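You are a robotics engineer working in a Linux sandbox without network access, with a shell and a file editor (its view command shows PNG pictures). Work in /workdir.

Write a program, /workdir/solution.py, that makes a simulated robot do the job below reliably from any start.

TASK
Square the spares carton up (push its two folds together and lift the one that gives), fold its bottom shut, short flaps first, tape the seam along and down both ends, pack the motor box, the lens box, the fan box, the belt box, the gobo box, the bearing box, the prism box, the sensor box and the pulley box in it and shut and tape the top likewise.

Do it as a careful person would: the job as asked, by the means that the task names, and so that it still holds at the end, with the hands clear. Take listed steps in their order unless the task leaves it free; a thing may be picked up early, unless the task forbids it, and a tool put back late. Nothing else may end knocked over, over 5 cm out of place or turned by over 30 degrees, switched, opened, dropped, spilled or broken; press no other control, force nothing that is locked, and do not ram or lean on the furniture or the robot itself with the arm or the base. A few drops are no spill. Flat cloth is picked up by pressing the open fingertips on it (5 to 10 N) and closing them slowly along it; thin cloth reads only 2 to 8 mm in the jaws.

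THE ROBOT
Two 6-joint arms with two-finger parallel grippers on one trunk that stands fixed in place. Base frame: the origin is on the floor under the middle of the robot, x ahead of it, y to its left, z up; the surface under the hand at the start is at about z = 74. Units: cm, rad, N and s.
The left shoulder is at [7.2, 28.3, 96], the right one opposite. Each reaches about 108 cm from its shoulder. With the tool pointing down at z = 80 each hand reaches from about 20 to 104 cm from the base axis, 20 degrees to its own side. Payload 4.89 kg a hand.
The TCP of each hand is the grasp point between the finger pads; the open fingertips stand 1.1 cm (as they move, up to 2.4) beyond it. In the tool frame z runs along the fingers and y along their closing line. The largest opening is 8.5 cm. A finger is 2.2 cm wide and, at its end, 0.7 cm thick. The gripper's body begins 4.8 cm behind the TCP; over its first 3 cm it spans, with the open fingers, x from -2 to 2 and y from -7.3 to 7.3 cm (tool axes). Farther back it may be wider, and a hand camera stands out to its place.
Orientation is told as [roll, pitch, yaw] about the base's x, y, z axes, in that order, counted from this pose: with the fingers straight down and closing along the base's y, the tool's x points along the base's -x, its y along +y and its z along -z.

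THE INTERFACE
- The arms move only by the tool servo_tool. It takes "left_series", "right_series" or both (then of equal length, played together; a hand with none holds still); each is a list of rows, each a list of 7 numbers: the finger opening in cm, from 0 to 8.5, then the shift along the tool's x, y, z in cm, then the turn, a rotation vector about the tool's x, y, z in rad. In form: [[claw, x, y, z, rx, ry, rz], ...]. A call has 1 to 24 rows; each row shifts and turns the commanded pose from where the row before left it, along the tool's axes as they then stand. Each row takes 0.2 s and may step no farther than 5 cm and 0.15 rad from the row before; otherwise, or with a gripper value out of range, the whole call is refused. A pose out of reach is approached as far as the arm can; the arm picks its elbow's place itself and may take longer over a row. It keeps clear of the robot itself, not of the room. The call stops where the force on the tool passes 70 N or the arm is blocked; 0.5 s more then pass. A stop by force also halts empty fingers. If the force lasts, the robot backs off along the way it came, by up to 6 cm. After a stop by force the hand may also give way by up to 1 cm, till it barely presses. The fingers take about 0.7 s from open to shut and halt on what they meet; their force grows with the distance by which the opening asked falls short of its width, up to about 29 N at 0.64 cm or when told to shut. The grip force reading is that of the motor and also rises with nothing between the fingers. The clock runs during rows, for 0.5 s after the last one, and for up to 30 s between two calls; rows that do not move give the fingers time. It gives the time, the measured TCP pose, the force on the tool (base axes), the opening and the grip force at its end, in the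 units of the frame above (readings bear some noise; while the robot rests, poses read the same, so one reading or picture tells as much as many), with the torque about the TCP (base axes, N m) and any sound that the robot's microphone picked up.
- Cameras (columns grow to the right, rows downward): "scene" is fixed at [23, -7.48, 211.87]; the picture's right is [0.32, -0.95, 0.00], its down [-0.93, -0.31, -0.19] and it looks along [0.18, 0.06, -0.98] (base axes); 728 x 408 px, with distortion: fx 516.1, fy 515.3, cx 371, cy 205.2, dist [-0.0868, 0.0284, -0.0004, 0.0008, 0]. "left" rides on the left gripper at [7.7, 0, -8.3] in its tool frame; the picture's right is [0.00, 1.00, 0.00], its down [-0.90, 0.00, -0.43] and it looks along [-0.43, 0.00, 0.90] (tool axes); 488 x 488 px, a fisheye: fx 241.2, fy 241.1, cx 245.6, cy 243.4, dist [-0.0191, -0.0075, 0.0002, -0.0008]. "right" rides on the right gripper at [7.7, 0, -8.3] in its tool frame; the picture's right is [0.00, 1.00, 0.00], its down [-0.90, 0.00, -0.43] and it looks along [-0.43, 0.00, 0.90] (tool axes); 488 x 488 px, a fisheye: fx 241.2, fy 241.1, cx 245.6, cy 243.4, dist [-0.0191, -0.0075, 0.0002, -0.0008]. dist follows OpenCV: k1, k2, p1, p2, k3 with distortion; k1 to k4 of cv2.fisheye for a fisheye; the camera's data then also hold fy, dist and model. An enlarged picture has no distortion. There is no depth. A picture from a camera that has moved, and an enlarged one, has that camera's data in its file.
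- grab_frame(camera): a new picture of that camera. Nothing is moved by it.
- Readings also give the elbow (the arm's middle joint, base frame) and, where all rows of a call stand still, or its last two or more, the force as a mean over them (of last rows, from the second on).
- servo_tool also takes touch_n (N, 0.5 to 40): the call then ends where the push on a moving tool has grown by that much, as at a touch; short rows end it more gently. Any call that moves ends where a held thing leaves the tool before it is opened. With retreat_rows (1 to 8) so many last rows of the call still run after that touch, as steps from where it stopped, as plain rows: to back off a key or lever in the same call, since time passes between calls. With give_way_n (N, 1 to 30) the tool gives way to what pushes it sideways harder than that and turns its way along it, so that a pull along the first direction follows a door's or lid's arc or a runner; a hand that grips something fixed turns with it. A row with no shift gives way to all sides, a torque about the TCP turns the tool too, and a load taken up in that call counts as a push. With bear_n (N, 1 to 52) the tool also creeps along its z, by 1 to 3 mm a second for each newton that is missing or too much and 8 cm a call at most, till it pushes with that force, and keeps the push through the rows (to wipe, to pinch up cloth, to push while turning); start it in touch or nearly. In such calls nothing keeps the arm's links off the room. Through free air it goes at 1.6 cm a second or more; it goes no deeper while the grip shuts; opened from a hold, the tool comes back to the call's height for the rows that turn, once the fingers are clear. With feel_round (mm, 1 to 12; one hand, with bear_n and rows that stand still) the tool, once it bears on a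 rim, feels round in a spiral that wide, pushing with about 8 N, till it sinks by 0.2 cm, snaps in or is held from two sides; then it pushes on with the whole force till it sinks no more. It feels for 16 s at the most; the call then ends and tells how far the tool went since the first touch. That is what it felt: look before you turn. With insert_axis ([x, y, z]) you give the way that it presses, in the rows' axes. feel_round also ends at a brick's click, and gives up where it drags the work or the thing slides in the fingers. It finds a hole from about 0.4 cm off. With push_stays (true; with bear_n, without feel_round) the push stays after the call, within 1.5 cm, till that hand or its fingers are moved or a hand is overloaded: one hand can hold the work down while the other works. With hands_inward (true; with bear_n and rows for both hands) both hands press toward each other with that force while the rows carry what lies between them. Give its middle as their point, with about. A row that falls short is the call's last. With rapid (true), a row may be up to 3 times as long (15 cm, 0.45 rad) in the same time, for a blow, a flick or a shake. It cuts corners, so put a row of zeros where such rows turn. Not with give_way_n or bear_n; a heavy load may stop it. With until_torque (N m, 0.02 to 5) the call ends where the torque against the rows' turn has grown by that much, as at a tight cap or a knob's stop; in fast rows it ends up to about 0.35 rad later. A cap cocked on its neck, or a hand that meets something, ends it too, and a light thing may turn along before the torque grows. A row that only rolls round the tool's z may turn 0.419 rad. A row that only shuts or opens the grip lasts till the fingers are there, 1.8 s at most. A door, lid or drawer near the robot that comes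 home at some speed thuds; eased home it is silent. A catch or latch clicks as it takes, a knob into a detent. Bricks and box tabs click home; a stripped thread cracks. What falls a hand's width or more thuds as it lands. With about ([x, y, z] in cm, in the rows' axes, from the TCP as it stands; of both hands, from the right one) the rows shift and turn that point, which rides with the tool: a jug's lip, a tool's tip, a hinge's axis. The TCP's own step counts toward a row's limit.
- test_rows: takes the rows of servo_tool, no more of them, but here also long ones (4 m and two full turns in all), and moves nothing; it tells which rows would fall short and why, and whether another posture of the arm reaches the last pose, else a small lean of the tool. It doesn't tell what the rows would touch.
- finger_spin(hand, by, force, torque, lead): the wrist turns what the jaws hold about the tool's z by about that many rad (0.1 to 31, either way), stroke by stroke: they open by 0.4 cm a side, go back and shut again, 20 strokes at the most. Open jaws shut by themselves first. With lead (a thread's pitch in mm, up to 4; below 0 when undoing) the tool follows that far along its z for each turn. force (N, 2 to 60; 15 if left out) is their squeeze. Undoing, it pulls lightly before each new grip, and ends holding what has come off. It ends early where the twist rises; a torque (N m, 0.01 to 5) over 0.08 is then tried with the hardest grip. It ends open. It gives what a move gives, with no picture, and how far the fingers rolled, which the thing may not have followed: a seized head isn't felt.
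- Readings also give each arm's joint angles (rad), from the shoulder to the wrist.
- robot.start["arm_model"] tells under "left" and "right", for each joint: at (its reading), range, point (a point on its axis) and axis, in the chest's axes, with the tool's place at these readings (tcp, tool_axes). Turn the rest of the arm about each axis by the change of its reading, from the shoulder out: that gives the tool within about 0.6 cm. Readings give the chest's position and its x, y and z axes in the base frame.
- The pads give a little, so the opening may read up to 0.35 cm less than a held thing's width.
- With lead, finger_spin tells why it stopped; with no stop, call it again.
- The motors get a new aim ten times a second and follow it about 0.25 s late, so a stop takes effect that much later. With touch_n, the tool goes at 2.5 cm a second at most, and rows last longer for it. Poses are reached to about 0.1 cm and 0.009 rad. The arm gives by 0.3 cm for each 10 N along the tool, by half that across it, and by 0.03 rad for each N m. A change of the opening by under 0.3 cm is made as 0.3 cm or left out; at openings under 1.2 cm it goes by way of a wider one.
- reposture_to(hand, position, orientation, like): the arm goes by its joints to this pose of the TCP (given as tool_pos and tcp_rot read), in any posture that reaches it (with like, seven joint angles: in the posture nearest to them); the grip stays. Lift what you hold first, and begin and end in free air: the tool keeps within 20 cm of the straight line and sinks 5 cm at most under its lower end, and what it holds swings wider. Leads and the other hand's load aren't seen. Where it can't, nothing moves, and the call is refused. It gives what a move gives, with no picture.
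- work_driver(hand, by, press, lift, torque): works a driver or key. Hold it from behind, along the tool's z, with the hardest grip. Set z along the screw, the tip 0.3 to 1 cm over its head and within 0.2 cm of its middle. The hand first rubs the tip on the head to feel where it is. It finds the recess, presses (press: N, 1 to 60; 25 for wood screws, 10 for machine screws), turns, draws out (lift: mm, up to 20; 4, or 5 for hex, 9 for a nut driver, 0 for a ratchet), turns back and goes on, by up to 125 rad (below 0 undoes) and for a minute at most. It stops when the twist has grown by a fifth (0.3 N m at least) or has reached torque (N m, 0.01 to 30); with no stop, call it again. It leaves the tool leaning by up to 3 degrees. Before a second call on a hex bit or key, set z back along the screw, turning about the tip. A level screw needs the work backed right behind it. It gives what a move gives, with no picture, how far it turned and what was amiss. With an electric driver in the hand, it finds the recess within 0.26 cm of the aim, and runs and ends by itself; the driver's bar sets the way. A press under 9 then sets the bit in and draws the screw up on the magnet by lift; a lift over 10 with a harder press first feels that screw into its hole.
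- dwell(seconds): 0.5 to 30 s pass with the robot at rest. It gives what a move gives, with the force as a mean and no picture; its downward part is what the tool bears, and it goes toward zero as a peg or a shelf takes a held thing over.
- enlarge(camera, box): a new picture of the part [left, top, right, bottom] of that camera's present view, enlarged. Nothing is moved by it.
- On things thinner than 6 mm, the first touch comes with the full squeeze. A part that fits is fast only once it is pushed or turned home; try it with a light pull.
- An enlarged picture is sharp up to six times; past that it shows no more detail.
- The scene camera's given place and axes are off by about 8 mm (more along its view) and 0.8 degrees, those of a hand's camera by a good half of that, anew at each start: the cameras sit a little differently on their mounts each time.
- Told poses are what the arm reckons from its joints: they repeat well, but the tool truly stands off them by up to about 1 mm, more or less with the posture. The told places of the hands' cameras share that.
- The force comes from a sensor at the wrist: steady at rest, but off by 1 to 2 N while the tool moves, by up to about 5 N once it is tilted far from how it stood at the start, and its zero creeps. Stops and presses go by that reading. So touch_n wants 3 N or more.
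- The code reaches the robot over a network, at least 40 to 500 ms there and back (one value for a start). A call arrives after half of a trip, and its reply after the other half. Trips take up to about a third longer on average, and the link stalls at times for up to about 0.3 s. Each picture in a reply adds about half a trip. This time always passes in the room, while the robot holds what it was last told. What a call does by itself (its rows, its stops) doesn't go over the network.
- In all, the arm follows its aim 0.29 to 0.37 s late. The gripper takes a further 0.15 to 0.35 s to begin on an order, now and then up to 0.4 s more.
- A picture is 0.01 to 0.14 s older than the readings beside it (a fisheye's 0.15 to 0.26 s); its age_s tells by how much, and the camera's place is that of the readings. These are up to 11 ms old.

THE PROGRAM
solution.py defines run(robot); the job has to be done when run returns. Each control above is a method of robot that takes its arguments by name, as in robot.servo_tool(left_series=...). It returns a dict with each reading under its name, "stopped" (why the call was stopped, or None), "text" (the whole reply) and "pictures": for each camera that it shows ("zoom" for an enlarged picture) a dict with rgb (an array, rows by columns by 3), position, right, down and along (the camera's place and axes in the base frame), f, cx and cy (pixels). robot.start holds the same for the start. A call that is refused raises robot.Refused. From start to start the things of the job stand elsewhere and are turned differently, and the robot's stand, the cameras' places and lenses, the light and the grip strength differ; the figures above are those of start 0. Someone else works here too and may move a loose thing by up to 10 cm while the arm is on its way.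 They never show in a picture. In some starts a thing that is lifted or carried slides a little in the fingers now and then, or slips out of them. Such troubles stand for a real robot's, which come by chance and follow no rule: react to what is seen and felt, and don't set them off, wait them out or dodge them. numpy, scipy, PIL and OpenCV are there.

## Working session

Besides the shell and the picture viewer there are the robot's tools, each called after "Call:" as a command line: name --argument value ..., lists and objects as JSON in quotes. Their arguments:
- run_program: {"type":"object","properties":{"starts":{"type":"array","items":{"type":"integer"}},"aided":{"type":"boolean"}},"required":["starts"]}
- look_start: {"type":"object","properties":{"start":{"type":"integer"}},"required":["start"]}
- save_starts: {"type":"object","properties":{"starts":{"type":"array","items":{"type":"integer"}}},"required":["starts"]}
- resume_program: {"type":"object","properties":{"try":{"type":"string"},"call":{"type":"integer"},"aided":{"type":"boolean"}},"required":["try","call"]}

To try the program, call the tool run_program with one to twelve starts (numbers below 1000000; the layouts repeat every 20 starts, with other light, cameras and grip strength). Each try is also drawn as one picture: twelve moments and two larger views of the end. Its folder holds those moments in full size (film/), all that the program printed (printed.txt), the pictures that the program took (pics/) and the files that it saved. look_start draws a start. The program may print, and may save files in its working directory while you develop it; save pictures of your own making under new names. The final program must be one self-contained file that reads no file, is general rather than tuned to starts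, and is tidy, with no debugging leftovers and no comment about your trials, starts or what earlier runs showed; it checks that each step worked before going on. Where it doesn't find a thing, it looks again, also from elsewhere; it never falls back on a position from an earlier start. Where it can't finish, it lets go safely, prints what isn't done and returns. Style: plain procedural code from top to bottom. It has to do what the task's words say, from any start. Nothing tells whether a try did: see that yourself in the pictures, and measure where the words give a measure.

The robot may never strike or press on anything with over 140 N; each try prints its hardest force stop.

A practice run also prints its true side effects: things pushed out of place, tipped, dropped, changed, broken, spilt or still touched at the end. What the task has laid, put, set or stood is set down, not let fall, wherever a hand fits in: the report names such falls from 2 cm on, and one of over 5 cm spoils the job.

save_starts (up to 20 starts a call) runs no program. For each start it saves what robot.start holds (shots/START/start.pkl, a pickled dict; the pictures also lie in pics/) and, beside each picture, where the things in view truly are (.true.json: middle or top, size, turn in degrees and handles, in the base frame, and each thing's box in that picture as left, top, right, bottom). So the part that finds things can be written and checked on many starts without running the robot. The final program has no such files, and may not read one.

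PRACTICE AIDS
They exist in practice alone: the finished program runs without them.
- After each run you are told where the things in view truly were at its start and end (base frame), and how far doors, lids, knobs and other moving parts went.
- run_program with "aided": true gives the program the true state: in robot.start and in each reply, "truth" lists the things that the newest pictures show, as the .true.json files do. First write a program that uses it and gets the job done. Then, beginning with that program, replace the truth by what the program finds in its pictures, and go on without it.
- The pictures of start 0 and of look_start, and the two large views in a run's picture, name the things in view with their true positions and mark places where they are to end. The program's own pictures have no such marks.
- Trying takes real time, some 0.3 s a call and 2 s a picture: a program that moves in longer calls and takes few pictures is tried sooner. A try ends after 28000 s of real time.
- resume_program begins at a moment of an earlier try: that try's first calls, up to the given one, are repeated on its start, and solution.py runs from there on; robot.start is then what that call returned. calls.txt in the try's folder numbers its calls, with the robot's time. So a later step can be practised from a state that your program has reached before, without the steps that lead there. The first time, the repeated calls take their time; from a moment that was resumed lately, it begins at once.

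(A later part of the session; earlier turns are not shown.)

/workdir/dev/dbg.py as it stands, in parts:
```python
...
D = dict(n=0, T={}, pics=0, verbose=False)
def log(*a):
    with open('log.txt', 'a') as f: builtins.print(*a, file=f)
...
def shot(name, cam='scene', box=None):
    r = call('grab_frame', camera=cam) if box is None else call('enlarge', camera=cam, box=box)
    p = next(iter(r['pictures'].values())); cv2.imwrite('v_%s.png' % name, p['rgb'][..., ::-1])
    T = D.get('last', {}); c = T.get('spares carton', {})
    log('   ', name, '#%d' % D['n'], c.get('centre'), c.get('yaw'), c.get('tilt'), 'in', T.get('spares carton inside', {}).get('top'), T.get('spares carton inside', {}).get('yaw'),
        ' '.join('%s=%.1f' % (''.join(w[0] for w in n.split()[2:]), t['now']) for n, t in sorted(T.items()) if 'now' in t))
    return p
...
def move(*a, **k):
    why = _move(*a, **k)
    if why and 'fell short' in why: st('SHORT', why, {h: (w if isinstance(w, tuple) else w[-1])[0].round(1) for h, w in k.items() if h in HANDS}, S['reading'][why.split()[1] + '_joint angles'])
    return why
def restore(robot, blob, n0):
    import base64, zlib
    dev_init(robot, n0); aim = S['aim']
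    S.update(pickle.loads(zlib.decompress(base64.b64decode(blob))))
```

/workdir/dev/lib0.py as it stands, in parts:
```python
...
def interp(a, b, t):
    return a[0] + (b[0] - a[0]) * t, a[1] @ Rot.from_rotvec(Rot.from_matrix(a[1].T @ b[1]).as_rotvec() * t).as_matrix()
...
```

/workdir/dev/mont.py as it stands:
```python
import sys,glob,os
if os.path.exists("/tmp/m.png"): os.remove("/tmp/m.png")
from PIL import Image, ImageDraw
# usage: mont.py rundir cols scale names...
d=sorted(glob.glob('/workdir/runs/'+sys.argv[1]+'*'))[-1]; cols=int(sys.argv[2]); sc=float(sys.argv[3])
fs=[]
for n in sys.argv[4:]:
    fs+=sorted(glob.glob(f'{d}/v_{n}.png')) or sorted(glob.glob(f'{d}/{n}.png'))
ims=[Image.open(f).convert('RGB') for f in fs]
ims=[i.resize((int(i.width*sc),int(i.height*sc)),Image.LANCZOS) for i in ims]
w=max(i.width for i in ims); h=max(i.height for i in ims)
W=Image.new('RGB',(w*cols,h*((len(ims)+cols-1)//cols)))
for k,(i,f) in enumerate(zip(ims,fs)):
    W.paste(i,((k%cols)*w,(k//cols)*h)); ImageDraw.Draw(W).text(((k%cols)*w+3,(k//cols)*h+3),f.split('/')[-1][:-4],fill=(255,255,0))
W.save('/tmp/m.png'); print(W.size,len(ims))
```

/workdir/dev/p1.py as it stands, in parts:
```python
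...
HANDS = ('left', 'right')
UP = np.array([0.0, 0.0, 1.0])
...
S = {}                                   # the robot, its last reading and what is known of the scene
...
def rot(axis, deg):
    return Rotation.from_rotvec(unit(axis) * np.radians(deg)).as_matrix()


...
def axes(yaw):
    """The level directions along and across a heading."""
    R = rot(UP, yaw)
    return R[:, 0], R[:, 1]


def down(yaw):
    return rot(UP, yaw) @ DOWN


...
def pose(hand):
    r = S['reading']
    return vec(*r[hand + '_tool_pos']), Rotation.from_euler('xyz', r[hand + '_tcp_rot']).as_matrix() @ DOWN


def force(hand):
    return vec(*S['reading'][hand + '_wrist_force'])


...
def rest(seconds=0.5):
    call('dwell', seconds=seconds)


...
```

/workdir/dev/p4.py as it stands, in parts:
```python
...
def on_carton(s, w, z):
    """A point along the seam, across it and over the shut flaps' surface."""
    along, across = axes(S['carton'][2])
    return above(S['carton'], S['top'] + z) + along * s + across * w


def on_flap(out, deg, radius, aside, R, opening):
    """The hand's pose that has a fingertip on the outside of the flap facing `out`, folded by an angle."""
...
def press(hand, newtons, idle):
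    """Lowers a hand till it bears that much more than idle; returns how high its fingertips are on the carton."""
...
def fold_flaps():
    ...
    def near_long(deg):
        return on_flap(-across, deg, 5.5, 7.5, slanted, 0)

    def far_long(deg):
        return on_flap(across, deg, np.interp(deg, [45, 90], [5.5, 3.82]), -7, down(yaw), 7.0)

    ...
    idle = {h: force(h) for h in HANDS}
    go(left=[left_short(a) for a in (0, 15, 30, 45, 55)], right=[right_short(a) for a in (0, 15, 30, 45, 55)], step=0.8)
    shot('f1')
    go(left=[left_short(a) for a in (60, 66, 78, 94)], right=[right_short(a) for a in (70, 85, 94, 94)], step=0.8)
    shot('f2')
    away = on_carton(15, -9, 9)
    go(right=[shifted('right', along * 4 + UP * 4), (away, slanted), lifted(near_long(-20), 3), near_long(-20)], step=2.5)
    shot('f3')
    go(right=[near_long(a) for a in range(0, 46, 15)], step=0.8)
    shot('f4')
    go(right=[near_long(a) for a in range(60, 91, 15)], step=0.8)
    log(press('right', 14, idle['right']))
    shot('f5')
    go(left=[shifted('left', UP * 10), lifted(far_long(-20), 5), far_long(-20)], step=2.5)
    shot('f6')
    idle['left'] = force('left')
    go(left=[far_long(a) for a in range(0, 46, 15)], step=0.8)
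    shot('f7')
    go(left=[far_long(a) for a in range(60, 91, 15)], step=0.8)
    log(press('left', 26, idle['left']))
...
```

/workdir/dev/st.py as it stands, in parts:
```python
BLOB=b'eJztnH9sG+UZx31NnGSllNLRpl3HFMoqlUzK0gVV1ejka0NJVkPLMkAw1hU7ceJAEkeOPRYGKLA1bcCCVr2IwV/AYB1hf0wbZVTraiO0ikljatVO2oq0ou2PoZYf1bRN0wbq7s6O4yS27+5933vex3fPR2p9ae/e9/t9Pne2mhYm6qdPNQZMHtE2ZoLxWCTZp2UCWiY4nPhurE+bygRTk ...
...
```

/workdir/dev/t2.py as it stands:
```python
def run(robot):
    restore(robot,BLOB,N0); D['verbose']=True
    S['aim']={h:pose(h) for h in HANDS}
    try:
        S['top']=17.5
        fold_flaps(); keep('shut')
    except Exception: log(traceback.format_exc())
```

View /workdir/runs/049_start1/film.png

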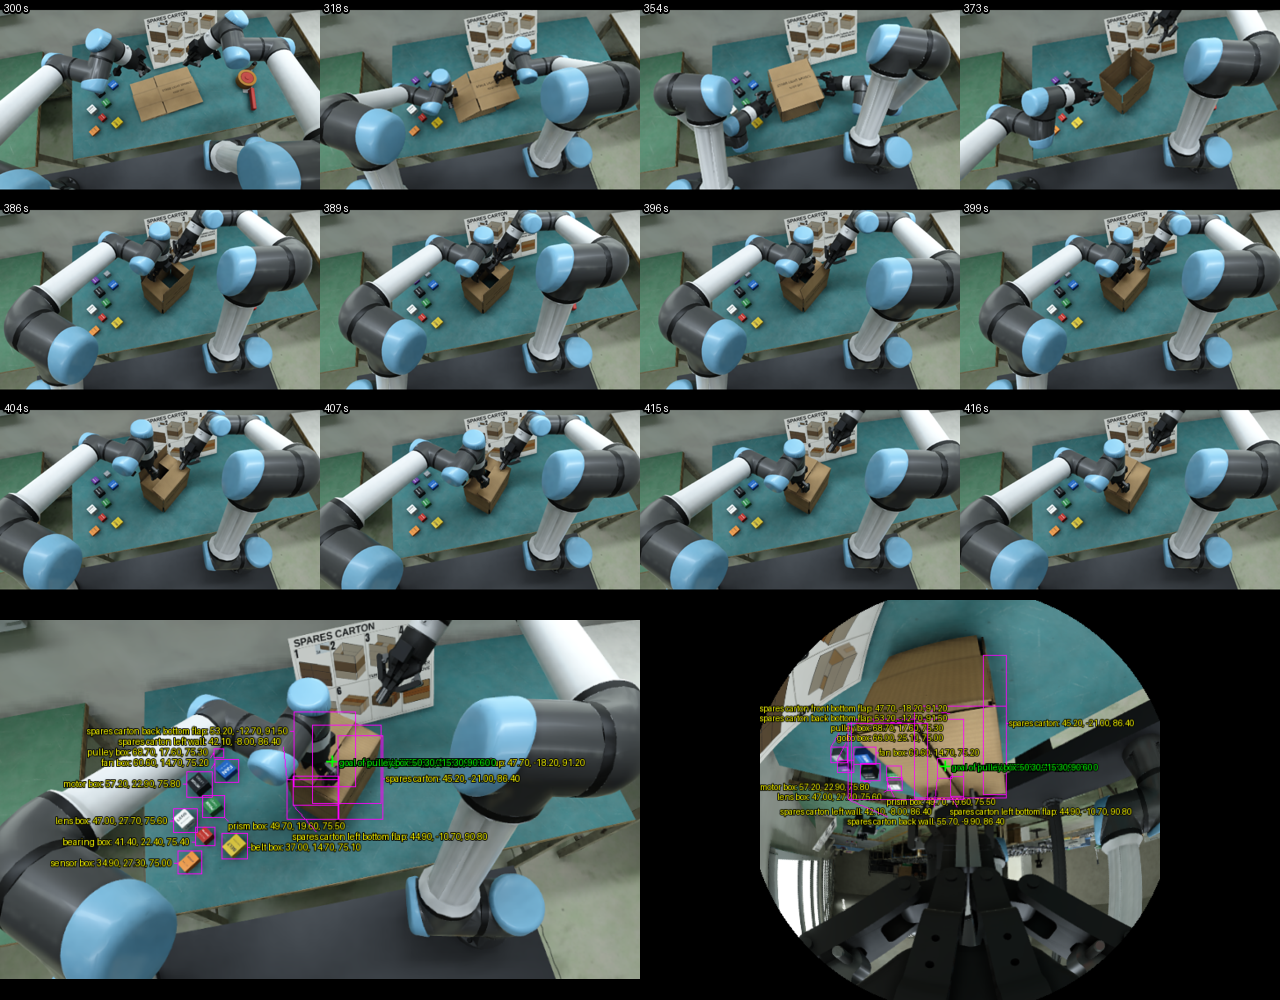

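```bash
cd /workdir/dev; python3 - <<'E'
s=open('p4.py').read()
s=s.replace("return on_flap(-across, deg, 5.5, 7.5, slanted, 0)","return on_flap(-across, deg, np.interp(deg, [-5, 45, 90], [7.9, 6.4, 5.2]), 4.5, slanted, 0)")
s=s.replace("np.interp(deg, [45, 90], [5.5, 3.82]), -7","np.interp(deg, [-5, 45, 90], [7.2, 6.0, 3.82]), -7")
s=s.replace("log(press('right', 14, idle['right']))","log(press('right', 22, idle['right']))")
s=s.replace("range(0, 46, 15)","range(-5, 46, 10)")
open('p4.py','w').write(s)
E
./mk.sh p1.py p2.py p3.py p4.py dbg.py st.py t2.py
```

```text
(no output)
```

Call:
resume_program --try "048_start1" --call 211 --aided true

```text
start 1: the program ran to its end; ended at 420 s after 27 calls; force stops 0; side effects: sp carton back bottom is still touched; sp carton front bottom is still touched; picture: runs/050_start1/film.png
truly, at the start (base frame, cm): spares carton middle [33.5, -19.1, 74.2], turned -72.0 degrees; motor box middle [63.7, 5.4, 75.8], turned 55.0 degrees; spares carton inside top [29.5, -20.4, 81.8], turned -72.0 degrees; lens box middle [42.8, 3.0, 75.6], turned -18.0 degrees; fan box middle [60.6, 13.6, 75.2], turned 136.0 degrees; belt box middle [36.9, 10.7, 75.1], turned 36.0 degrees; gobo box middle [57.6, -7.7, 75.0], turned -5.0 degrees; bearing box middle [49.2, 9.8, 75.4], turned -174.0 degrees; prism box middle [49.7, 19.6, 75.5], turned 31.0 degrees; sensor box middle [52.4, -19.4, 75.0], turned 177.0 degrees; pulley box middle [47.1, -4.0, 75.3], turned -54.0 degrees; spares carton back top flap middle [46.4, -30.7, 75.1], turned to 0.0 degrees (shut 90.0, open 0.0); spares carton back wall middle [38.2, -33.4, 75.1], turned to 178.0 degrees (shut 90.0, open 0.0); spares carton back bottom flap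 middle [30.0, -36.1, 75.1], turned to 0.0 degrees (shut 90.0, open 0.0); red tape gun middle [44.4, -62.5, 76.9], turned -15.0 degrees; spares carton front top flap middle [41.7, -16.4, 74.2], turned to 0.0 degrees (shut 90.0, open 0.0)
truly, at the end (base frame, cm): spares carton middle [44.4, -19.1, 86.4], turned -55.0 degrees; motor box middle [57.2, 22.9, 75.8], turned 34.0 degrees; spares carton inside top [50.7, -14.8, 90.6], turned -55.0 degrees; lens box middle [47.0, 27.7, 75.6], turned -55.0 degrees; fan box middle [60.6, 14.7, 75.2], turned 125.0 degrees; belt box middle [37.0, 14.7, 75.1], turned 35.0 degrees; gobo box middle [66.0, 25.1, 75.0], turned 35.0 degrees; bearing box middle [41.4, 22.4, 75.4], turned -145.0 degrees; prism box middle [49.7, 19.6, 75.5], turned 31.0 degrees; sensor box middle [34.9, 27.3, 75.0], turned -145.0 degrees; pulley box middle [68.7, 17.6, 75.3], turned -55.0 degrees; spares carton left bottom flap middle [46.5, -8.9, 90.8], turned to 90.0 degrees (shut 90.0, open 0.0); spares carton left wall middle [44.4, -5.7, 86.4], turned to 88.6 degrees (shut 90.0, open 0.0); spares carton front bottom flap middle [47.5, -17.0, 91.2], turned to 90.3 degrees (shut 90.0, open 0.0); spares carton back bottom flap middle [54.0, -12.8, 91.2], turned to 90.3 degrees (shut 90.0, open 0.0); spares carton back wall middle [57.2, -10.7, 86.4], turned to 91.4 degrees (shut 90.0, open 0.0)
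truly, parts that move: spares carton back top flap turns from 90 (shut) to 0 (open) degrees: 0 at the start, 0 to 0 on the way, 0 at the end; spares carton back wall turns from 90 (shut) to 0 (open) degrees: 178 at the start, 91.4 to 178 on the way, 91.4 at the end; spares carton back bottom flap turns from 90 (shut) to 0 (open) degrees: 0 at the start, 0 to 90.3 on the way, 90.3 at the end; spares carton front top flap turns from 90 (shut) to 0 (open) degrees: 0 at the start, 0 to 0 on the way, 0 at the end; spares carton left bottom flap turns from 90 (shut) to 0 (open) degrees: 0 at the start, 0 to 91 on the way, 90 at the end; spares carton front bottom flap turns from 90 (shut) to 0 (open) degrees: 0.2 at the start, 0.2 to 90.4 on the way, 90.3 at the end; spares carton right bottom flap turns from 90 (shut) to 0 (open) degrees: -0 at the start, -0 to 91.4 on the way, 90 at the end; spares carton left wall turns from 90 (shut) to 0 (open) degrees: 89.1 at the start, 88.6 to 89.1 on the way, 88.6 at the end
```

```bash
cd /workdir/dev; cat ../runs/050*/log.txt
```

```text
#212 servo t380 L [ 46.7  -6.6 105. ] [-0.1  0.   0.2] 8.53 R [ 61.  -26.7 105.3] [-0.3 -0.8  2. ] 0.0  
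#213 servo t382 L [46.7 -6.6 96.9] [-0.4  0.   0.8] 8.53 R [ 61.  -26.8  97.4] [ 0.4 -0.3  1.2] 0.0  
#214 servo t385 L [ 50.6 -12.   95.6] [-3.   3.3  2.5] 8.53 R [ 57.2 -21.3  96. ] [ 2.4 -0.4  7.4] 0.0  
    f1 #215 [43.8, -19.6, 86.4] -55.0 90 in [50.1, -15.2, 90.7] -55.0 bbf=0.0 fbf=0.2 lbf=50.2 rbf=53.2 rw=88.7
#216 servo t388 L [ 51.8 -13.8  91.9] [-0.9  2.1  4.4] 8.53 R [ 57.1 -21.4  93.3] [0.3 1.  4.1] 0.0  
    f2 #217 [43.7, -19.6, 86.4] -55.0 90 in [50.0, -15.2, 90.6] -55.0 bbf=0.0 bw=91.4 lbf=91.0 rbf=91.4 rw=88.6
#218 servo t392 L [ 51.8 -13.8  92. ] [-0.6  1.   5.4] 8.57 R [ 44.2 -26.8 100.1] [ 1.  -0.3  1.1] 0.0  
    f3 #219 [43.7, -19.6, 86.4] -55.0 90 in [50.0, -15.2, 90.6] -55.0 bbf=0.0 bw=91.4 fbf=0.2 lbf=90.9 rbf=90.9
#220 servo t395 L [ 51.9 -13.8  92. ] [0.7 1.6 4.8] 8.57 R [ 50.3 -22.6  98.5] [-0.7 -2.6  6.6] 0.0  
    f4 #221 [43.8, -19.5, 86.4] -55.0 90 in [50.1, -15.2, 90.6] -55.0 bbf=0.0 bw=91.4 fbf=41.6 lbf=90.9 rbf=91.0
#222 servo t398 L [ 51.8 -13.9  92. ] [-1.7  0.1  4.4] 8.53 R [ 51.7 -21.6  94. ] [2.6 0.4 6.8] 0.0  
#223 servo t399 L [ 51.8 -13.9  92. ] [-1.1 -0.4  4.5] 8.53 R [ 51.7 -21.7  93.7] [ 0.3  1.6 13.3] 0.0  
#224 servo t400 L [ 51.8 -13.9  92. ] [-0.4 -0.8  3.9] 8.53 R [ 51.7 -21.7  93.7] [-0.9  1.6 22.7] 0.0  
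-0.2496644100703035
    f5 #225 [43.7, -19.6, 86.4] -55.0 90 in [50.0, -15.2, 90.6] -55.0 bbf=0.0 bw=91.4 fbf=90.4 lbf=91.0 rbf=91.0
#226 servo t405 L [51.4 -5.5 99.5] [-0.3  0.1  0.4] 7.04 R [ 51.7 -21.7  93.7] [-1.4  1.8 23.4] 0.0  
    f6 #227 [43.7, -19.6, 86.4] -55.0 90 in [50.0, -15.2, 90.6] -55.0 bbf=0.0 fbf=90.3 lbf=90.0 rbf=90.0 rw=88.6
#228 servo t409 L [46.1 -9.3 98.3] [ 7.9  7.2 16.7] 7.31 R [ 51.5 -21.8  93.7] [-9.1 -6.2 23.9] 0.0  
    f7 #229 [43.6, -19.7, 86.4] -55.0 90 in [49.9, -15.3, 90.6] -55.0 bbf=32.7 fbf=90.3 lbf=90.0 rbf=90.0 rw=88.6
#230 servo t411 L [45.9 -9.5 93.3] [ 2.4 -1.2  5. ] 7.24 R [ 51.8 -21.8  93.7] [-0.3 -2.1 22.8] 0.0  
#231 servo t413 L [45.8 -9.5 93. ] [-0.1  1.8 10.6] 7.21 R [ 51.7 -21.8  93.7] [-0.1 -2.3 22.1] 0.0  
#232 servo t414 L [45.8 -9.5 92.8] [-4.5  1.4 18.2] 7.31 R [ 51.8 -21.7  93.7] [ 1.7 -1.1 21.5] 0.0  
#233 servo t416 L [45.7 -9.6 92.7] [-6.4 -1.3 21.1] 7.28 R [ 51.8 -21.7  93.7] [ 4.3  1.  21. ] 0.0  
#234 servo t417 L [45.6 -9.6 92.6] [-8.7  0.3 23.4] 7.31 R [ 51.9 -21.6  93.7] [ 5.4  1.9 20.5] 0.0  
#235 servo t418 L [45.6 -9.6 92.6] [-8.3 -1.6 25.9] 7.34 R [ 51.9 -21.6  93.7] [ 6.1  2.3 20.5] 0.0  
-0.37540311152748496
    f8 #236 [44.1, -19.3, 86.4] -55.0 90 in [50.4, -15.0, 90.6] -55.0 bbf=90.3 fbf=90.3 lbf=90.0 lw=88.6 rbf=90.0
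#237 servo t420 L [45.8 -9.5 92.6] [-4.3  2.9 25.1] 7.34 R [ 54.4 -25.7 103. ] [0.3 0.2 0.7] 0.0  
    f9 #238 [44.4, -19.1, 86.4] -55.0 90 in [50.7, -14.8, 90.6] -55.0 bbf=90.3 bw=91.4 fbf=90.3 lbf=90.0 lw=88.6
== shut at #238 t420 mine [ 49.94 -15.12 -54.74] true [44.4, -19.1, 86.4] -55.0 90 in [50.7, -14.8, 90.6] -55.0 bbf=90 bw=91 fbf=90 lbf=90 lw=89 rbf=90 rw=89
```

```bash
cd /workdir/dev; cat > t3.py <<'E'
def run(robot):
    restore(robot,BLOB,227); D['verbose']=True
    S['aim']={h:pose(h) for h in HANDS}; S['opening']={'left':7,'right':0}
    try:
        S['top']=17.5; yaw=S['carton'][2]; along,across=axes(yaw)
        def far_long(deg): return on_flap(across, deg, np.interp(deg, [-5, 45, 90], [7.2, 6.0, 3.82]), -7, down(yaw), 7.0)
        for a in (-5,0,5,10,15,25,35,45,52,60,75):
            move(left=far_long(a),step=0.8); rest(); log(a,far_long(a)[0],pose('left')[0],force('left')@across, S['reading']['left_ft_torque'])
            shot('a%02d'%(a+5),'left')
    except Exception: log(traceback.format_exc())
E
./mk.sh p1.py p2.py p3.py p4.py dbg.py st.py t3.py
```

```text
(no output)
```

Call:
resume_program --try "050_start1" --call 227 --aided true

```text
start 1: the program ran to its end; ended at 433 s after 33 calls; force stops 0; side effects: sp carton back bottom is still touched; sp carton front bottom is still touched; picture: runs/051_start1/film.png
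truly, at the start (base frame, cm): spares carton middle [33.5, -19.1, 74.2], turned -72.0 degrees; motor box middle [63.7, 5.4, 75.8], turned 55.0 degrees; spares carton inside top [29.5, -20.4, 81.8], turned -72.0 degrees; lens box middle [42.8, 3.0, 75.6], turned -18.0 degrees; fan box middle [60.6, 13.6, 75.2], turned 136.0 degrees; belt box middle [36.9, 10.7, 75.1], turned 36.0 degrees; gobo box middle [57.6, -7.7, 75.0], turned -5.0 degrees; bearing box middle [49.2, 9.8, 75.4], turned -174.0 degrees; prism box middle [49.7, 19.6, 75.5], turned 31.0 degrees; sensor box middle [52.4, -19.4, 75.0], turned 177.0 degrees; pulley box middle [47.1, -4.0, 75.3], turned -54.0 degrees; spares carton back top flap middle [46.4, -30.7, 75.1], turned to 0.0 degrees (shut 90.0, open 0.0); spares carton back wall middle [38.2, -33.4, 75.1], turned to 178.0 degrees (shut 90.0, open 0.0); spares carton back bottom flap middle [30.0, -36.1, 75.1], turned to 0.0 degrees (shut 90.0, open 0.0); red tape gun middle [44.4, -62.5, 76.9], turned -15.0 degrees; spares carton front top flap middle [41.7, -16.4, 74.2], turned to 0.0 degrees (shut 90.0, open 0.0)
truly, at the end (base frame, cm): spares carton middle [43.9, -19.5, 86.4], turned -55.0 degrees; motor box middle [57.2, 22.9, 75.8], turned 34.0 degrees; spares carton inside top [50.2, -15.1, 90.6], turned -55.0 degrees; lens box middle [47.0, 27.7, 75.6], turned -55.0 degrees; fan box middle [60.6, 14.7, 75.2], turned 125.0 degrees; belt box middle [37.0, 14.7, 75.1], turned 35.0 degrees; gobo box middle [66.0, 25.1, 75.0], turned 35.0 degrees; bearing box middle [41.4, 22.4, 75.4], turned -145.0 degrees; prism box middle [49.7, 19.6, 75.5], turned 31.0 degrees; sensor box middle [34.9, 27.3, 75.0], turned -145.0 degrees; pulley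 box middle [68.7, 17.6, 75.3], turned -55.0 degrees; spares carton left bottom flap middle [46.0, -9.2, 90.8], turned to 90.0 degrees (shut 90.0, open 0.0); spares carton right bottom flap middle [54.6, -21.2, 90.8], turned to 90.0 degrees (shut 90.0, open 0.0); spares carton front bottom flap middle [47.1, -17.3, 91.2], turned to 90.3 degrees (shut 90.0, open 0.0); spares carton left wall middle [43.9, -6.0, 86.4], turned to 88.5 degrees (shut 90.0, open 0.0); spares carton back bottom flap middle [53.8, -13.0, 92.4], turned to 71.1 degrees (shut 90.0, open 0.0)
truly, parts that move: spares carton back top flap turns from 90 (shut) to 0 (open) degrees: 0 at the start, 0 to 0 on the way, 0 at the end; spares carton back wall turns from 90 (shut) to 0 (open) degrees: 178 at the start, 91.4 to 178 on the way, 91.4 at the end; spares carton back bottom flap turns from 90 (shut) to 0 (open) degrees: 0 at the start, 0 to 71.1 on the way, 71.1 at the end; spares carton front top flap turns from 90 (shut) to 0 (open) degrees: 0 at the start, 0 to 0 on the way, 0 at the end; spares carton left bottom flap turns from 90 (shut) to 0 (open) degrees: 0 at the start, 0 to 91 on the way, 90 at the end; spares carton front bottom flap turns from 90 (shut) to 0 (open) degrees: 0.2 at the start, 0.2 to 90.4 on the way, 90.3 at the end; spares carton right bottom flap turns from 90 (shut) to 0 (open) degrees: -0 at the start, -0 to 91.4 on the way, 90 at the end; spares carton left wall turns from 90 (shut) to 0 (open) degrees: 89.1 at the start, 88.5 to 89.1 on the way, 88.5 at the end
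```

```bash
cd /workdir/dev; cat ../runs/051*/log.txt | grep -v servo; python3 mont.py 051 4 0.8 'a*'
```

```text
#229 dwell t407 L [50.  -6.6 99.9] [-0.3  0.1  0.1] 7.04 R [ 51.7 -21.7  93.7] [-1.2  1.4 23.3] 0.0  
-5 [49.96 -6.54 99.93] [49.98 -6.57 99.91] -0.1872357480746839 [-0.03, -0.03, 0.01]
    a00 #230 [43.7, -19.6, 86.4] -55.0 90 in [50.0, -15.2, 90.6] -55.0 bbf=0.0 fbf=90.3 lbf=90.0 rbf=90.0 rw=88.6
#232 dwell t410 L [49.5 -6.9 99.9] [-0.1  0.4  0. ] 7.04 R [ 51.7 -21.7  93.7] [-1.5  1.4 23. ] 0.0  
0 [49.45 -6.9  99.88] [49.47 -6.9  99.93] 0.1492575714376022 [-0.07, -0.01, 0.0]
    a05 #233 [43.7, -19.6, 86.4] -55.0 90 in [50.0, -15.2, 90.6] -55.0 bbf=0.0 fbf=90.3 lbf=90.0 rbf=90.0 rw=88.6
#235 dwell t412 L [49.  -7.2 99.8] [1.  1.5 1.2] 7.07 R [ 51.7 -21.7  93.7] [-2.4 -0.8 23.6] 0.0  
5 [48.95 -7.25 99.78] [48.98 -7.24 99.84] 1.6824665975614306 [0.02, -0.03, 0.01]
    a10 #236 [43.7, -19.6, 86.4] -55.0 90 in [50.0, -15.3, 90.6] -55.0 bbf=4.4 fbf=90.3 lbf=90.0 rbf=90.0 rw=88.6
#238 dwell t414 L [48.5 -7.6 99.7] [3.  0.9 1.8] 7.07 R [ 51.7 -21.7  93.7] [-2.6 -1.1 23.7] 0.0  
10 [48.47 -7.59 99.63] [48.54 -7.55 99.72] 2.9691902794161407 [0.06, -0.07, -0.03]
    a15 #239 [43.7, -19.6, 86.4] -55.0 90 in [50.0, -15.3, 90.6] -55.0 bbf=8.4 fbf=90.3 lbf=90.0 rbf=90.0 rw=88.6
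#241 dwell t417 L [48.1 -7.8 99.6] [2.4 3.5 3.4] 7.11 R [ 51.6 -21.7  93.7] [-2.9 -1.7 23.6] 0.0  
15 [48.   -7.92 99.42] [48.1  -7.85 99.59] 3.980191792112207 [0.08, -0.12, 0.03]
    a20 #242 [43.6, -19.6, 86.4] -55.0 90 in [49.9, -15.3, 90.6] -55.0 bbf=12.4 fbf=90.3 lbf=90.0 rbf=90.0 rw=88.6
#244 dwell t419 L [47.3 -8.5 99.2] [3.3 1.9 4.7] 7.11 R [ 51.6 -21.7  93.7] [-3.3 -1.7 23.7] 0.0  
25 [47.15 -8.52 98.88] [47.26 -8.48 99.15] 3.791434489878315 [0.15, -0.18, -0.01]
    a30 #245 [43.6, -19.7, 86.4] -55.0 90 in [49.9, -15.3, 90.6] -55.0 bbf=21.3 fbf=90.3 lbf=90.0 rbf=90.0 rw=88.6
#247 dwell t422 L [46.6 -9.  98.6] [4.2 3.  8. ] 7.17 R [ 51.6 -21.7  93.7] [-4.  -2.1 23.7] 0.0  
35 [46.41 -9.05 98.18] [46.59 -8.99 98.59] 5.161334322595537 [0.23, -0.26, 0.01]
    a40 #248 [43.6, -19.7, 86.4] -55.0 90 in [49.9, -15.3, 90.6] -55.0 bbf=29.0 fbf=90.3 lbf=90.0 rbf=90.0 rw=88.6
#250 dwell t425 L [46.1 -9.3 98.2] [ 7.2  7.1 17.7] 7.31 R [ 51.6 -21.8  93.7] [-8.1 -5.6 22.9] 0.0  
45 [45.8  -9.48 97.34] [46.1  -9.34 98.23] 9.977821947138922 [0.54, -0.57, 0.03]
    a50 #251 [43.6, -19.7, 86.4] -55.0 90 in [49.9, -15.3, 90.6] -55.0 bbf=33.2 fbf=90.3 lbf=90.0 rbf=90.0 rw=88.5
#253 dwell t428 L [46.  -9.5 97.8] [ 6.5  8.9 25.7] 7.34 R [ 51.6 -21.8  93.7] [-7.9 -5.8 21.9] 0.0  
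52 [45.57 -9.64 96.59] [45.97 -9.48 97.84] 10.445344526849874 [0.75, -0.75, 0.09]
    a57 #254 [43.6, -19.7, 86.4] -55.0 90 in [49.9, -15.3, 90.6] -55.0 bbf=35.9 fbf=90.3 lbf=90.0 rbf=90.0 rw=88.5
#256 dwell t430 L [45.8 -9.6 97. ] [ 5.6  7.1 27.2] 7.34 R [ 51.6 -21.9  93.7] [-5.3 -8.  21.5] 0.0  
60 [45.43 -9.74 95.74] [45.84 -9.62 97.04] 8.671348399886067 [0.82, -0.82, 0.09]
    a65 #257 [43.9, -19.5, 86.4] -55.0 90 in [50.1, -15.1, 90.6] -55.0 bbf=44.0 fbf=90.3 lbf=90.0 rbf=90.0 rw=88.5
#259 dwell t433 L [45.6 -9.8 94.5] [ 1.6 -0.5  4.9] 7.17 R [ 51.8 -21.8  93.7] [-0.4 -1.8 22.9] 0.0  
75 [45.49 -9.7  94.23] [45.55 -9.75 94.49] 1.017833337076723 [0.06, -0.13, 0.01]
    a80 #260 [43.9, -19.5, 86.4] -55.0 90 in [50.2, -15.1, 90.6] -55.0 bbf=71.1 fbf=90.3 lbf=90.0 lw=88.5 rbf=90.0
(1560, 1170) 11
```

View /tmp/m.png

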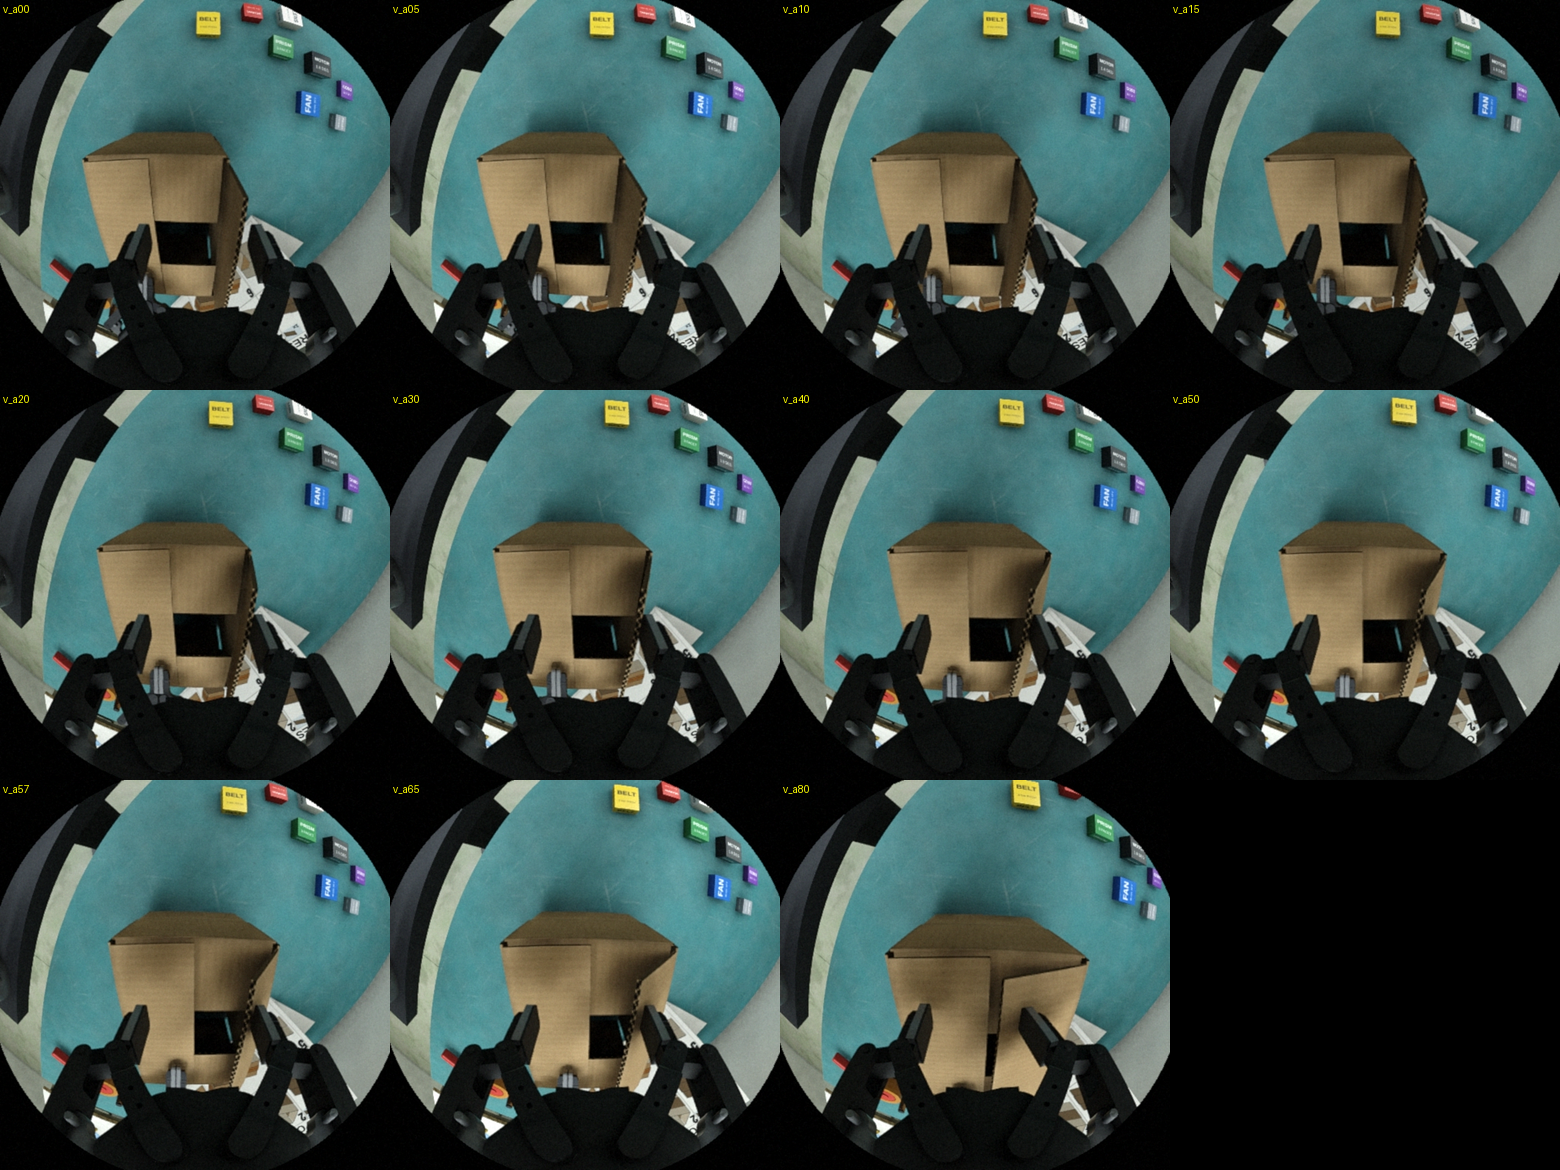

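```bash
cd /workdir/dev; cat > t3.py <<'E'
def run(robot):
    restore(robot,BLOB,227); D['verbose']=False
    S['aim']={h:pose(h) for h in HANDS}; S['opening']={'left':7,'right':0}
    try:
        S['top']=17.5; yaw=S['carton'][2]; along,across=axes(yaw)
        def far_long(deg): return on_flap(across, deg, np.interp(deg, [-5, 45, 90], [5.5, 5.5, 3.82]), -7, down(yaw), 7.0)
        for a in (-5,15,25,35,45,52,60,75):
            move(left=far_long(a),step=0.8); rest(); d=pose('left')[0]-on_carton(-7,7.67-3.6,-0.25+1.3); F=force('left')
            log(a,'F',F@across,F[2],'T',-(F@across)*d[2]+F[2]*(d@across))
            shot('a%02d'%(a+5),'left')
    except Exception: log(traceback.format_exc())
E
./mk.sh p1.py p2.py p3.py p4.py dbg.py st.py t3.py
```

```text
(no output)
```

Call:
resume_program --try "050_start1" --call 227 --aided true

```text
start 1: the program ran to its end; ended at 426 s after 24 calls; force stops 0; side effects: sp carton back bottom is still touched; sp carton front bottom is still touched; picture: runs/052_start1/film.png
truly, at the start (base frame, cm): spares carton middle [33.5, -19.1, 74.2], turned -72.0 degrees; motor box middle [63.7, 5.4, 75.8], turned 55.0 degrees; spares carton inside top [29.5, -20.4, 81.8], turned -72.0 degrees; lens box middle [42.8, 3.0, 75.6], turned -18.0 degrees; fan box middle [60.6, 13.6, 75.2], turned 136.0 degrees; belt box middle [36.9, 10.7, 75.1], turned 36.0 degrees; gobo box middle [57.6, -7.7, 75.0], turned -5.0 degrees; bearing box middle [49.2, 9.8, 75.4], turned -174.0 degrees; prism box middle [49.7, 19.6, 75.5], turned 31.0 degrees; sensor box middle [52.4, -19.4, 75.0], turned 177.0 degrees; pulley box middle [47.1, -4.0, 75.3], turned -54.0 degrees; spares carton back top flap middle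 [46.4, -30.7, 75.1], turned to 0.0 degrees (shut 90.0, open 0.0); spares carton back wall middle [38.2, -33.4, 75.1], turned to 178.0 degrees (shut 90.0, open 0.0); spares carton back bottom flap middle [30.0, -36.1, 75.1], turned to 0.0 degrees (shut 90.0, open 0.0); red tape gun middle [44.4, -62.5, 76.9], turned -15.0 degrees; spares carton front top flap middle [41.7, -16.4, 74.2], turned to 0.0 degrees (shut 90.0, open 0.0)
truly, at the end (base frame, cm): spares carton middle [43.4, -19.9, 86.4], turned -54.0 degrees; motor box middle [57.2, 22.9, 75.8], turned 34.0 degrees; spares carton inside top [49.6, -15.4, 90.6], turned -54.0 degrees; lens box middle [47.0, 27.7, 75.6], turned -55.0 degrees; fan box middle [60.6, 14.7, 75.2], turned 125.0 degrees; belt box middle [37.0, 14.7, 75.1], turned 35.0 degrees; gobo box middle [66.0, 25.1, 75.0], turned 35.0 degrees; bearing box middle [41.4, 22.4, 75.4], turned -145.0 degrees; prism box middle [49.7, 19.6, 75.5], turned 31.0 degrees; sensor box middle [34.9, 27.3, 75.0], turned -145.0 degrees; pulley box middle [68.7, 17.6, 75.3], turned -55.0 degrees; spares carton right bottom flap middle [54.2, -21.5, 90.8], turned to 90.0 degrees (shut 90.0, open 0.0); spares carton left bottom flap middle [45.3, -9.8, 90.8], turned to 90.0 degrees (shut 90.0, open 0.0); spares carton front bottom flap middle [46.5, -17.6, 91.2], turned to 90.3 degrees (shut 90.0, open 0.0); spares carton back bottom flap middle [54.3, -12.7, 94.2], turned to 37.3 degrees (shut 90.0, open 0.0); spares carton right wall middle [56.4, -24.6, 86.4], turned to 87.4 degrees (shut 90.0, open 0.0)
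truly, parts that move: spares carton back top flap turns from 90 (shut) to 0 (open) degrees: 0 at the start, 0 to 0 on the way, 0 at the end; spares carton back wall turns from 90 (shut) to 0 (open) degrees: 178 at the start, 178 to 178 on the way, 178 at the end; spares carton back bottom flap turns from 90 (shut) to 0 (open) degrees: 0 at the start, 0 to 37.3 on the way, 37.3 at the end; spares carton front top flap turns from 90 (shut) to 0 (open) degrees: 0 at the start, 0 to 0 on the way, 0 at the end; spares carton right bottom flap turns from 90 (shut) to 0 (open) degrees: 90 at the start, 90 to 90 on the way, 90 at the end; spares carton front bottom flap turns from 90 (shut) to 0 (open) degrees: 90.3 at the start, 90.3 to 90.3 on the way, 90.3 at the end; spares carton right wall turns from 90 (shut) to 0 (open) degrees: 88.6 at the start, 87.4 to 88.6 on the way, 87.4 at the end; spares carton left bottom flap turns from 90 (shut) to 0 (open) degrees: 90 at the start, 90 to 90 on the way, 90 at the end
```

```bash
cd /workdir/dev; cat ../runs/052*/log.txt | grep -v servo
```

```text
-5 F -0.04785310933615405 0.3 T 0.5012312948682327
    a00 #230 [43.7, -19.6, 86.4] -55.0 90 in [50.0, -15.2, 90.6] -55.0 bbf=0.0 fbf=90.3 lbf=90.0 rbf=90.0 rw=88.6
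15 F 5.099429591290378 -1.3 T -27.364594539416434
    a20 #233 [43.6, -19.7, 86.4] -55.0 90 in [49.8, -15.3, 90.6] -55.0 bbf=10.9 fbf=90.3 lbf=90.0 rbf=90.0 rw=88.5
25 F 6.252468877835699 -0.5 T -33.202532157244825
    a30 #236 [43.5, -19.8, 86.4] -55.0 90 in [49.8, -15.3, 90.6] -55.0 bbf=18.6 fbf=90.3 lbf=90.0 rbf=90.0 rw=88.4
35 F 6.493255978675677 1.8 T -38.093987082194175
    a40 #239 [43.5, -19.8, 86.4] -55.0 90 in [49.8, -15.3, 90.6] -55.0 bbf=27.8 fbf=90.3 lbf=90.0 rbf=90.0 rw=88.3
45 F 13.404659873566942 9.1 T -95.87789220061016
    a50 #242 [43.3, -19.9, 86.4] -54.0 90 in [49.6, -15.4, 90.6] -54.0 bbf=29.8 fbf=90.3 lbf=90.0 rbf=90.0 rw=87.7
52 F 16.029003454930933 18.1 T -140.18574832553924
    a57 #245 [43.3, -19.9, 86.4] -54.0 90 in [49.5, -15.4, 90.6] -54.0 bbf=30.4 fbf=90.3 lbf=90.0 rbf=90.0 rw=87.5
60 F 15.458942832167017 30.9 T -183.37762380441256
    a65 #248 [43.3, -19.9, 86.4] -54.0 90 in [49.5, -15.4, 90.6] -54.0 bbf=30.9 fbf=90.3 lbf=90.0 rbf=90.0 rw=87.4
75 F 14.59302220163862 39.4 T -202.76279774676053
    a80 #251 [43.4, -19.9, 86.4] -54.0 90 in [49.6, -15.4, 90.6] -54.0 bbf=37.3 fbf=90.3 lbf=90.0 rbf=90.0 rw=87.4
```

```bash
cd /workdir/dev; python3 - <<'E'
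s=open('p4.py').read()
s=s.replace("np.interp(deg, [-5, 45, 90], [7.9, 6.4, 5.2]), 4.5, slanted, 0)","np.interp(deg, [-5, 45, 90], [7.3, 6.5, 5.2]), 4, rot(UP, -30) @ slanted, 0)")
s=s.replace("[7.2, 6.0, 3.82]","[6.8, 6.0, 3.82]")
open('p4.py','w').write(s)
E
./mk.sh p1.py p2.py p3.py p4.py dbg.py st.py t2.py
```

```text
(no output)
```

Call:
resume_program --try "048_start1" --call 211 --aided true

```text
start 1: the program ran to its end; ended at 418 s after 26 calls; force stops 0; side effects: sp carton back bottom is still touched; sp carton front bottom is still touched; picture: runs/053_start1/film.png
truly, at the start (base frame, cm): spares carton middle [33.5, -19.1, 74.2], turned -72.0 degrees; motor box middle [63.7, 5.4, 75.8], turned 55.0 degrees; spares carton inside top [29.5, -20.4, 81.8], turned -72.0 degrees; lens box middle [42.8, 3.0, 75.6], turned -18.0 degrees; fan box middle [60.6, 13.6, 75.2], turned 136.0 degrees; belt box middle [36.9, 10.7, 75.1], turned 36.0 degrees; gobo box middle [57.6, -7.7, 75.0], turned -5.0 degrees; bearing box middle [49.2, 9.8, 75.4], turned -174.0 degrees; prism box middle [49.7, 19.6, 75.5], turned 31.0 degrees; sensor box middle [52.4, -19.4, 75.0], turned 177.0 degrees; pulley box middle [47.1, -4.0, 75.3], turned -54.0 degrees; spares carton back top flap middle [46.4, -30.7, 75.1], turned to 0.0 degrees (shut 90.0, open 0.0); spares carton back wall middle [38.2, -33.4, 75.1], turned to 178.0 degrees (shut 90.0, open 0.0); spares carton back bottom flap middle [30.0, -36.1, 75.1], turned to 0.0 degrees (shut 90.0, open 0.0); red tape gun middle [44.4, -62.5, 76.9], turned -15.0 degrees; spares carton front top flap middle [41.7, -16.4, 74.2], turned to 0.0 degrees (shut 90.0, open 0.0)
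truly, at the end (base frame, cm): spares carton middle [44.3, -19.2, 86.4], turned -55.0 degrees; motor box middle [57.2, 22.9, 75.8], turned 34.0 degrees; spares carton inside top [50.6, -14.8, 90.6], turned -55.0 degrees; lens box middle [47.0, 27.7, 75.6], turned -55.0 degrees; fan box middle [60.6, 14.7, 75.2], turned 125.0 degrees; belt box middle [37.0, 14.7, 75.1], turned 35.0 degrees; gobo box middle [66.0, 25.1, 75.0], turned 35.0 degrees; bearing box middle [41.4, 22.4, 75.4], turned -145.0 degrees; prism box middle [49.7, 19.6, 75.5], turned 31.0 degrees; sensor box middle [34.9, 27.3, 75.0], turned -145.0 degrees; pulley box middle [68.7, 17.6, 75.3], turned -55.0 degrees; spares carton left bottom flap middle [46.4, -9.0, 90.8], turned to 90.0 degrees (shut 90.0, open 0.0); spares carton left wall middle [44.3, -5.8, 86.4], turned to 88.6 degrees (shut 90.0, open 0.0); spares carton front bottom flap middle [47.5, -17.0, 91.2], turned to 90.3 degrees (shut 90.0, open 0.0); spares carton back bottom flap middle [54.0, -12.9, 91.2], turned to 90.3 degrees (shut 90.0, open 0.0); spares carton back wall middle [57.1, -10.7, 86.4], turned to 91.4 degrees (shut 90.0, open 0.0)
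truly, parts that move: spares carton back top flap turns from 90 (shut) to 0 (open) degrees: 0 at the start, 0 to 0 on the way, 0 at the end; spares carton back wall turns from 90 (shut) to 0 (open) degrees: 178 at the start, 91.4 to 178 on the way, 91.4 at the end; spares carton back bottom flap turns from 90 (shut) to 0 (open) degrees: 0 at the start, 0 to 90.3 on the way, 90.3 at the end; spares carton front top flap turns from 90 (shut) to 0 (open) degrees: 0 at the start, 0 to 0 on the way, 0 at the end; spares carton left bottom flap turns from 90 (shut) to 0 (open) degrees: 0 at the start, 0 to 91 on the way, 90 at the end; spares carton front bottom flap turns from 90 (shut) to 0 (open) degrees: 0.2 at the start, 0.2 to 90.4 on the way, 90.3 at the end; spares carton right bottom flap turns from 90 (shut) to 0 (open) degrees: -0 at the start, -0 to 91.2 on the way, 90 at the end; spares carton left wall turns from 90 (shut) to 0 (open) degrees: 89.1 at the start, 88.6 to 89.1 on the way, 88.6 at the end
```

```bash
cd /workdir/dev; cat ../runs/053*/log.txt
```

```text
#212 servo t380 L [ 46.7  -6.6 105. ] [-0.1  0.   0.2] 8.53 R [ 61.  -26.7 105.3] [-0.3 -0.8  2. ] 0.0  
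#213 servo t382 L [46.7 -6.5 97. ] [-0.4 -0.2  0.5] 8.53 R [ 61.  -26.8  97.4] [ 0.3 -0.2  0.8] 0.0  
#214 servo t385 L [ 50.6 -12.1  95.6] [-3.1  3.2  2.5] 8.53 R [ 57.2 -21.3  95.9] [ 2.4 -0.4  7.3] 0.0  
    f1 #215 [43.8, -19.7, 86.5] -55.0 90 in [50.1, -15.3, 90.7] -55.0 bbf=0.0 fbf=0.2 lbf=50.4 rbf=53.7 rw=88.8
#216 servo t388 L [ 51.8 -13.8  92. ] [-2.   2.1  4.9] 8.57 R [ 57.2 -21.4  93.4] [-0.2  1.2  4.3] 0.0  
    f2 #217 [43.7, -19.6, 86.4] -55.0 90 in [50.0, -15.2, 90.6] -55.0 bbf=0.0 bw=91.4 lbf=90.8 rbf=91.2 rw=88.6
#218 servo t392 L [ 51.8 -13.8  91.9] [-0.6  0.7  5.3] 8.53 R [ 43.1 -26.8  99.3] [1.4 0.8 1.9] 0.0  
    f3 #219 [43.7, -19.6, 86.4] -55.0 90 in [50.0, -15.2, 90.6] -55.0 bbf=0.0 bw=91.4 fbf=0.2 lbf=90.9 rbf=91.1
#220 servo t396 L [ 51.9 -13.8  91.9] [1.2 1.  4.8] 8.53 R [ 49.4 -22.4  98.4] [-0.4 -0.9  7.1] 0.0  
    f4 #221 [43.9, -19.5, 86.4] -55.0 90 in [50.1, -15.1, 90.6] -55.0 bbf=0.0 bw=91.4 fbf=39.4 lbf=90.9 rbf=91.0
#222 servo t398 L [ 51.8 -13.9  92. ] [-1.6 -0.9  4.7] 8.53 R [ 50.6 -21.6  94.2] [2.9 3.3 7.8] 0.0  
#223 servo t399 L [ 51.7 -13.9  92. ] [-1.6 -1.   4.6] 8.53 R [ 50.6 -21.6  93.8] [ 2.4  2.  10.2] 0.0  
#224 servo t400 L [ 51.8 -13.9  92. ] [-0.4 -1.1  4.4] 8.53 R [ 50.6 -21.6  93.7] [ 0.   0.9 22.1] 0.0  
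-0.258649190398756
    f5 #225 [43.8, -19.6, 86.4] -55.0 90 in [50.0, -15.2, 90.6] -55.0 bbf=0.0 bw=91.4 fbf=90.4 lbf=91.0 rbf=91.0
#226 servo t405 L [51.3 -5.6 99.2] [-0.1 -0.2  0.2] 7.04 R [ 50.6 -21.6  93.7] [-0.2  1.2 22.8] 0.0  
    f6 #227 [43.8, -19.6, 86.4] -55.0 90 in [50.0, -15.2, 90.6] -55.0 bbf=0.0 fbf=90.3 lbf=90.0 rbf=90.0 rw=88.6
#228 servo t408 L [45.9 -9.5 97.8] [2.1 1.1 6. ] 7.11 R [ 50.5 -21.6  93.7] [-3.7  1.1 23.4] 0.0  
    f7 #229 [43.7, -19.6, 86.4] -55.0 90 in [50.0, -15.2, 90.6] -55.0 bbf=40.4 fbf=90.3 lbf=90.0 rbf=90.0 rw=88.6
#230 servo t411 L [45.9 -9.5 93.4] [1.  0.7 5.2] 7.24 R [ 50.6 -21.6  93.7] [-2.2  1.9 23.2] 0.0  
#231 servo t413 L [45.9 -9.5 93. ] [0.2 1.4 9.7] 7.24 R [ 50.6 -21.6  93.7] [-2.   1.7 22.9] 0.0  
#232 servo t414 L [45.8 -9.6 92.8] [-4.4  1.5 18.6] 7.31 R [ 50.6 -21.6  93.7] [ 1.   2.7 22. ] 0.0  
#233 servo t415 L [45.8 -9.6 92.8] [-5.5 -0.4 21.5] 7.34 R [ 50.6 -21.6  93.7] [ 2.5  3.6 21.5] 0.0  
#234 servo t416 L [45.7 -9.6 92.7] [-7.5 -1.1 23.3] 7.41 R [ 50.7 -21.6  93.7] [ 3.9  4.9 20.9] 0.0  
-0.252167501616883
    f8 #235 [43.9, -19.5, 86.4] -55.0 90 in [50.2, -15.1, 90.6] -55.0 bbf=87.0 fbf=90.3 lbf=90.0 lw=88.6 rbf=90.0
#236 servo t418 L [45.8 -9.6 92.5] [-4.   1.4 19.6] 7.41 R [ 53.3 -25.7 103. ] [1.8 0.8 0.8] 0.0  
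    f9 #237 [44.3, -19.2, 86.4] -55.0 90 in [50.6, -14.8, 90.6] -55.0 bbf=90.3 bw=91.4 fbf=90.3 lbf=90.0 lw=88.6
== shut at #237 t418 mine [ 49.94 -15.12 -54.74] true [44.3, -19.2, 86.4] -55.0 90 in [50.6, -14.8, 90.6] -55.0 bbf=90 bw=91 fbf=90 lbf=90 lw=89 rbf=90 rw=89
```

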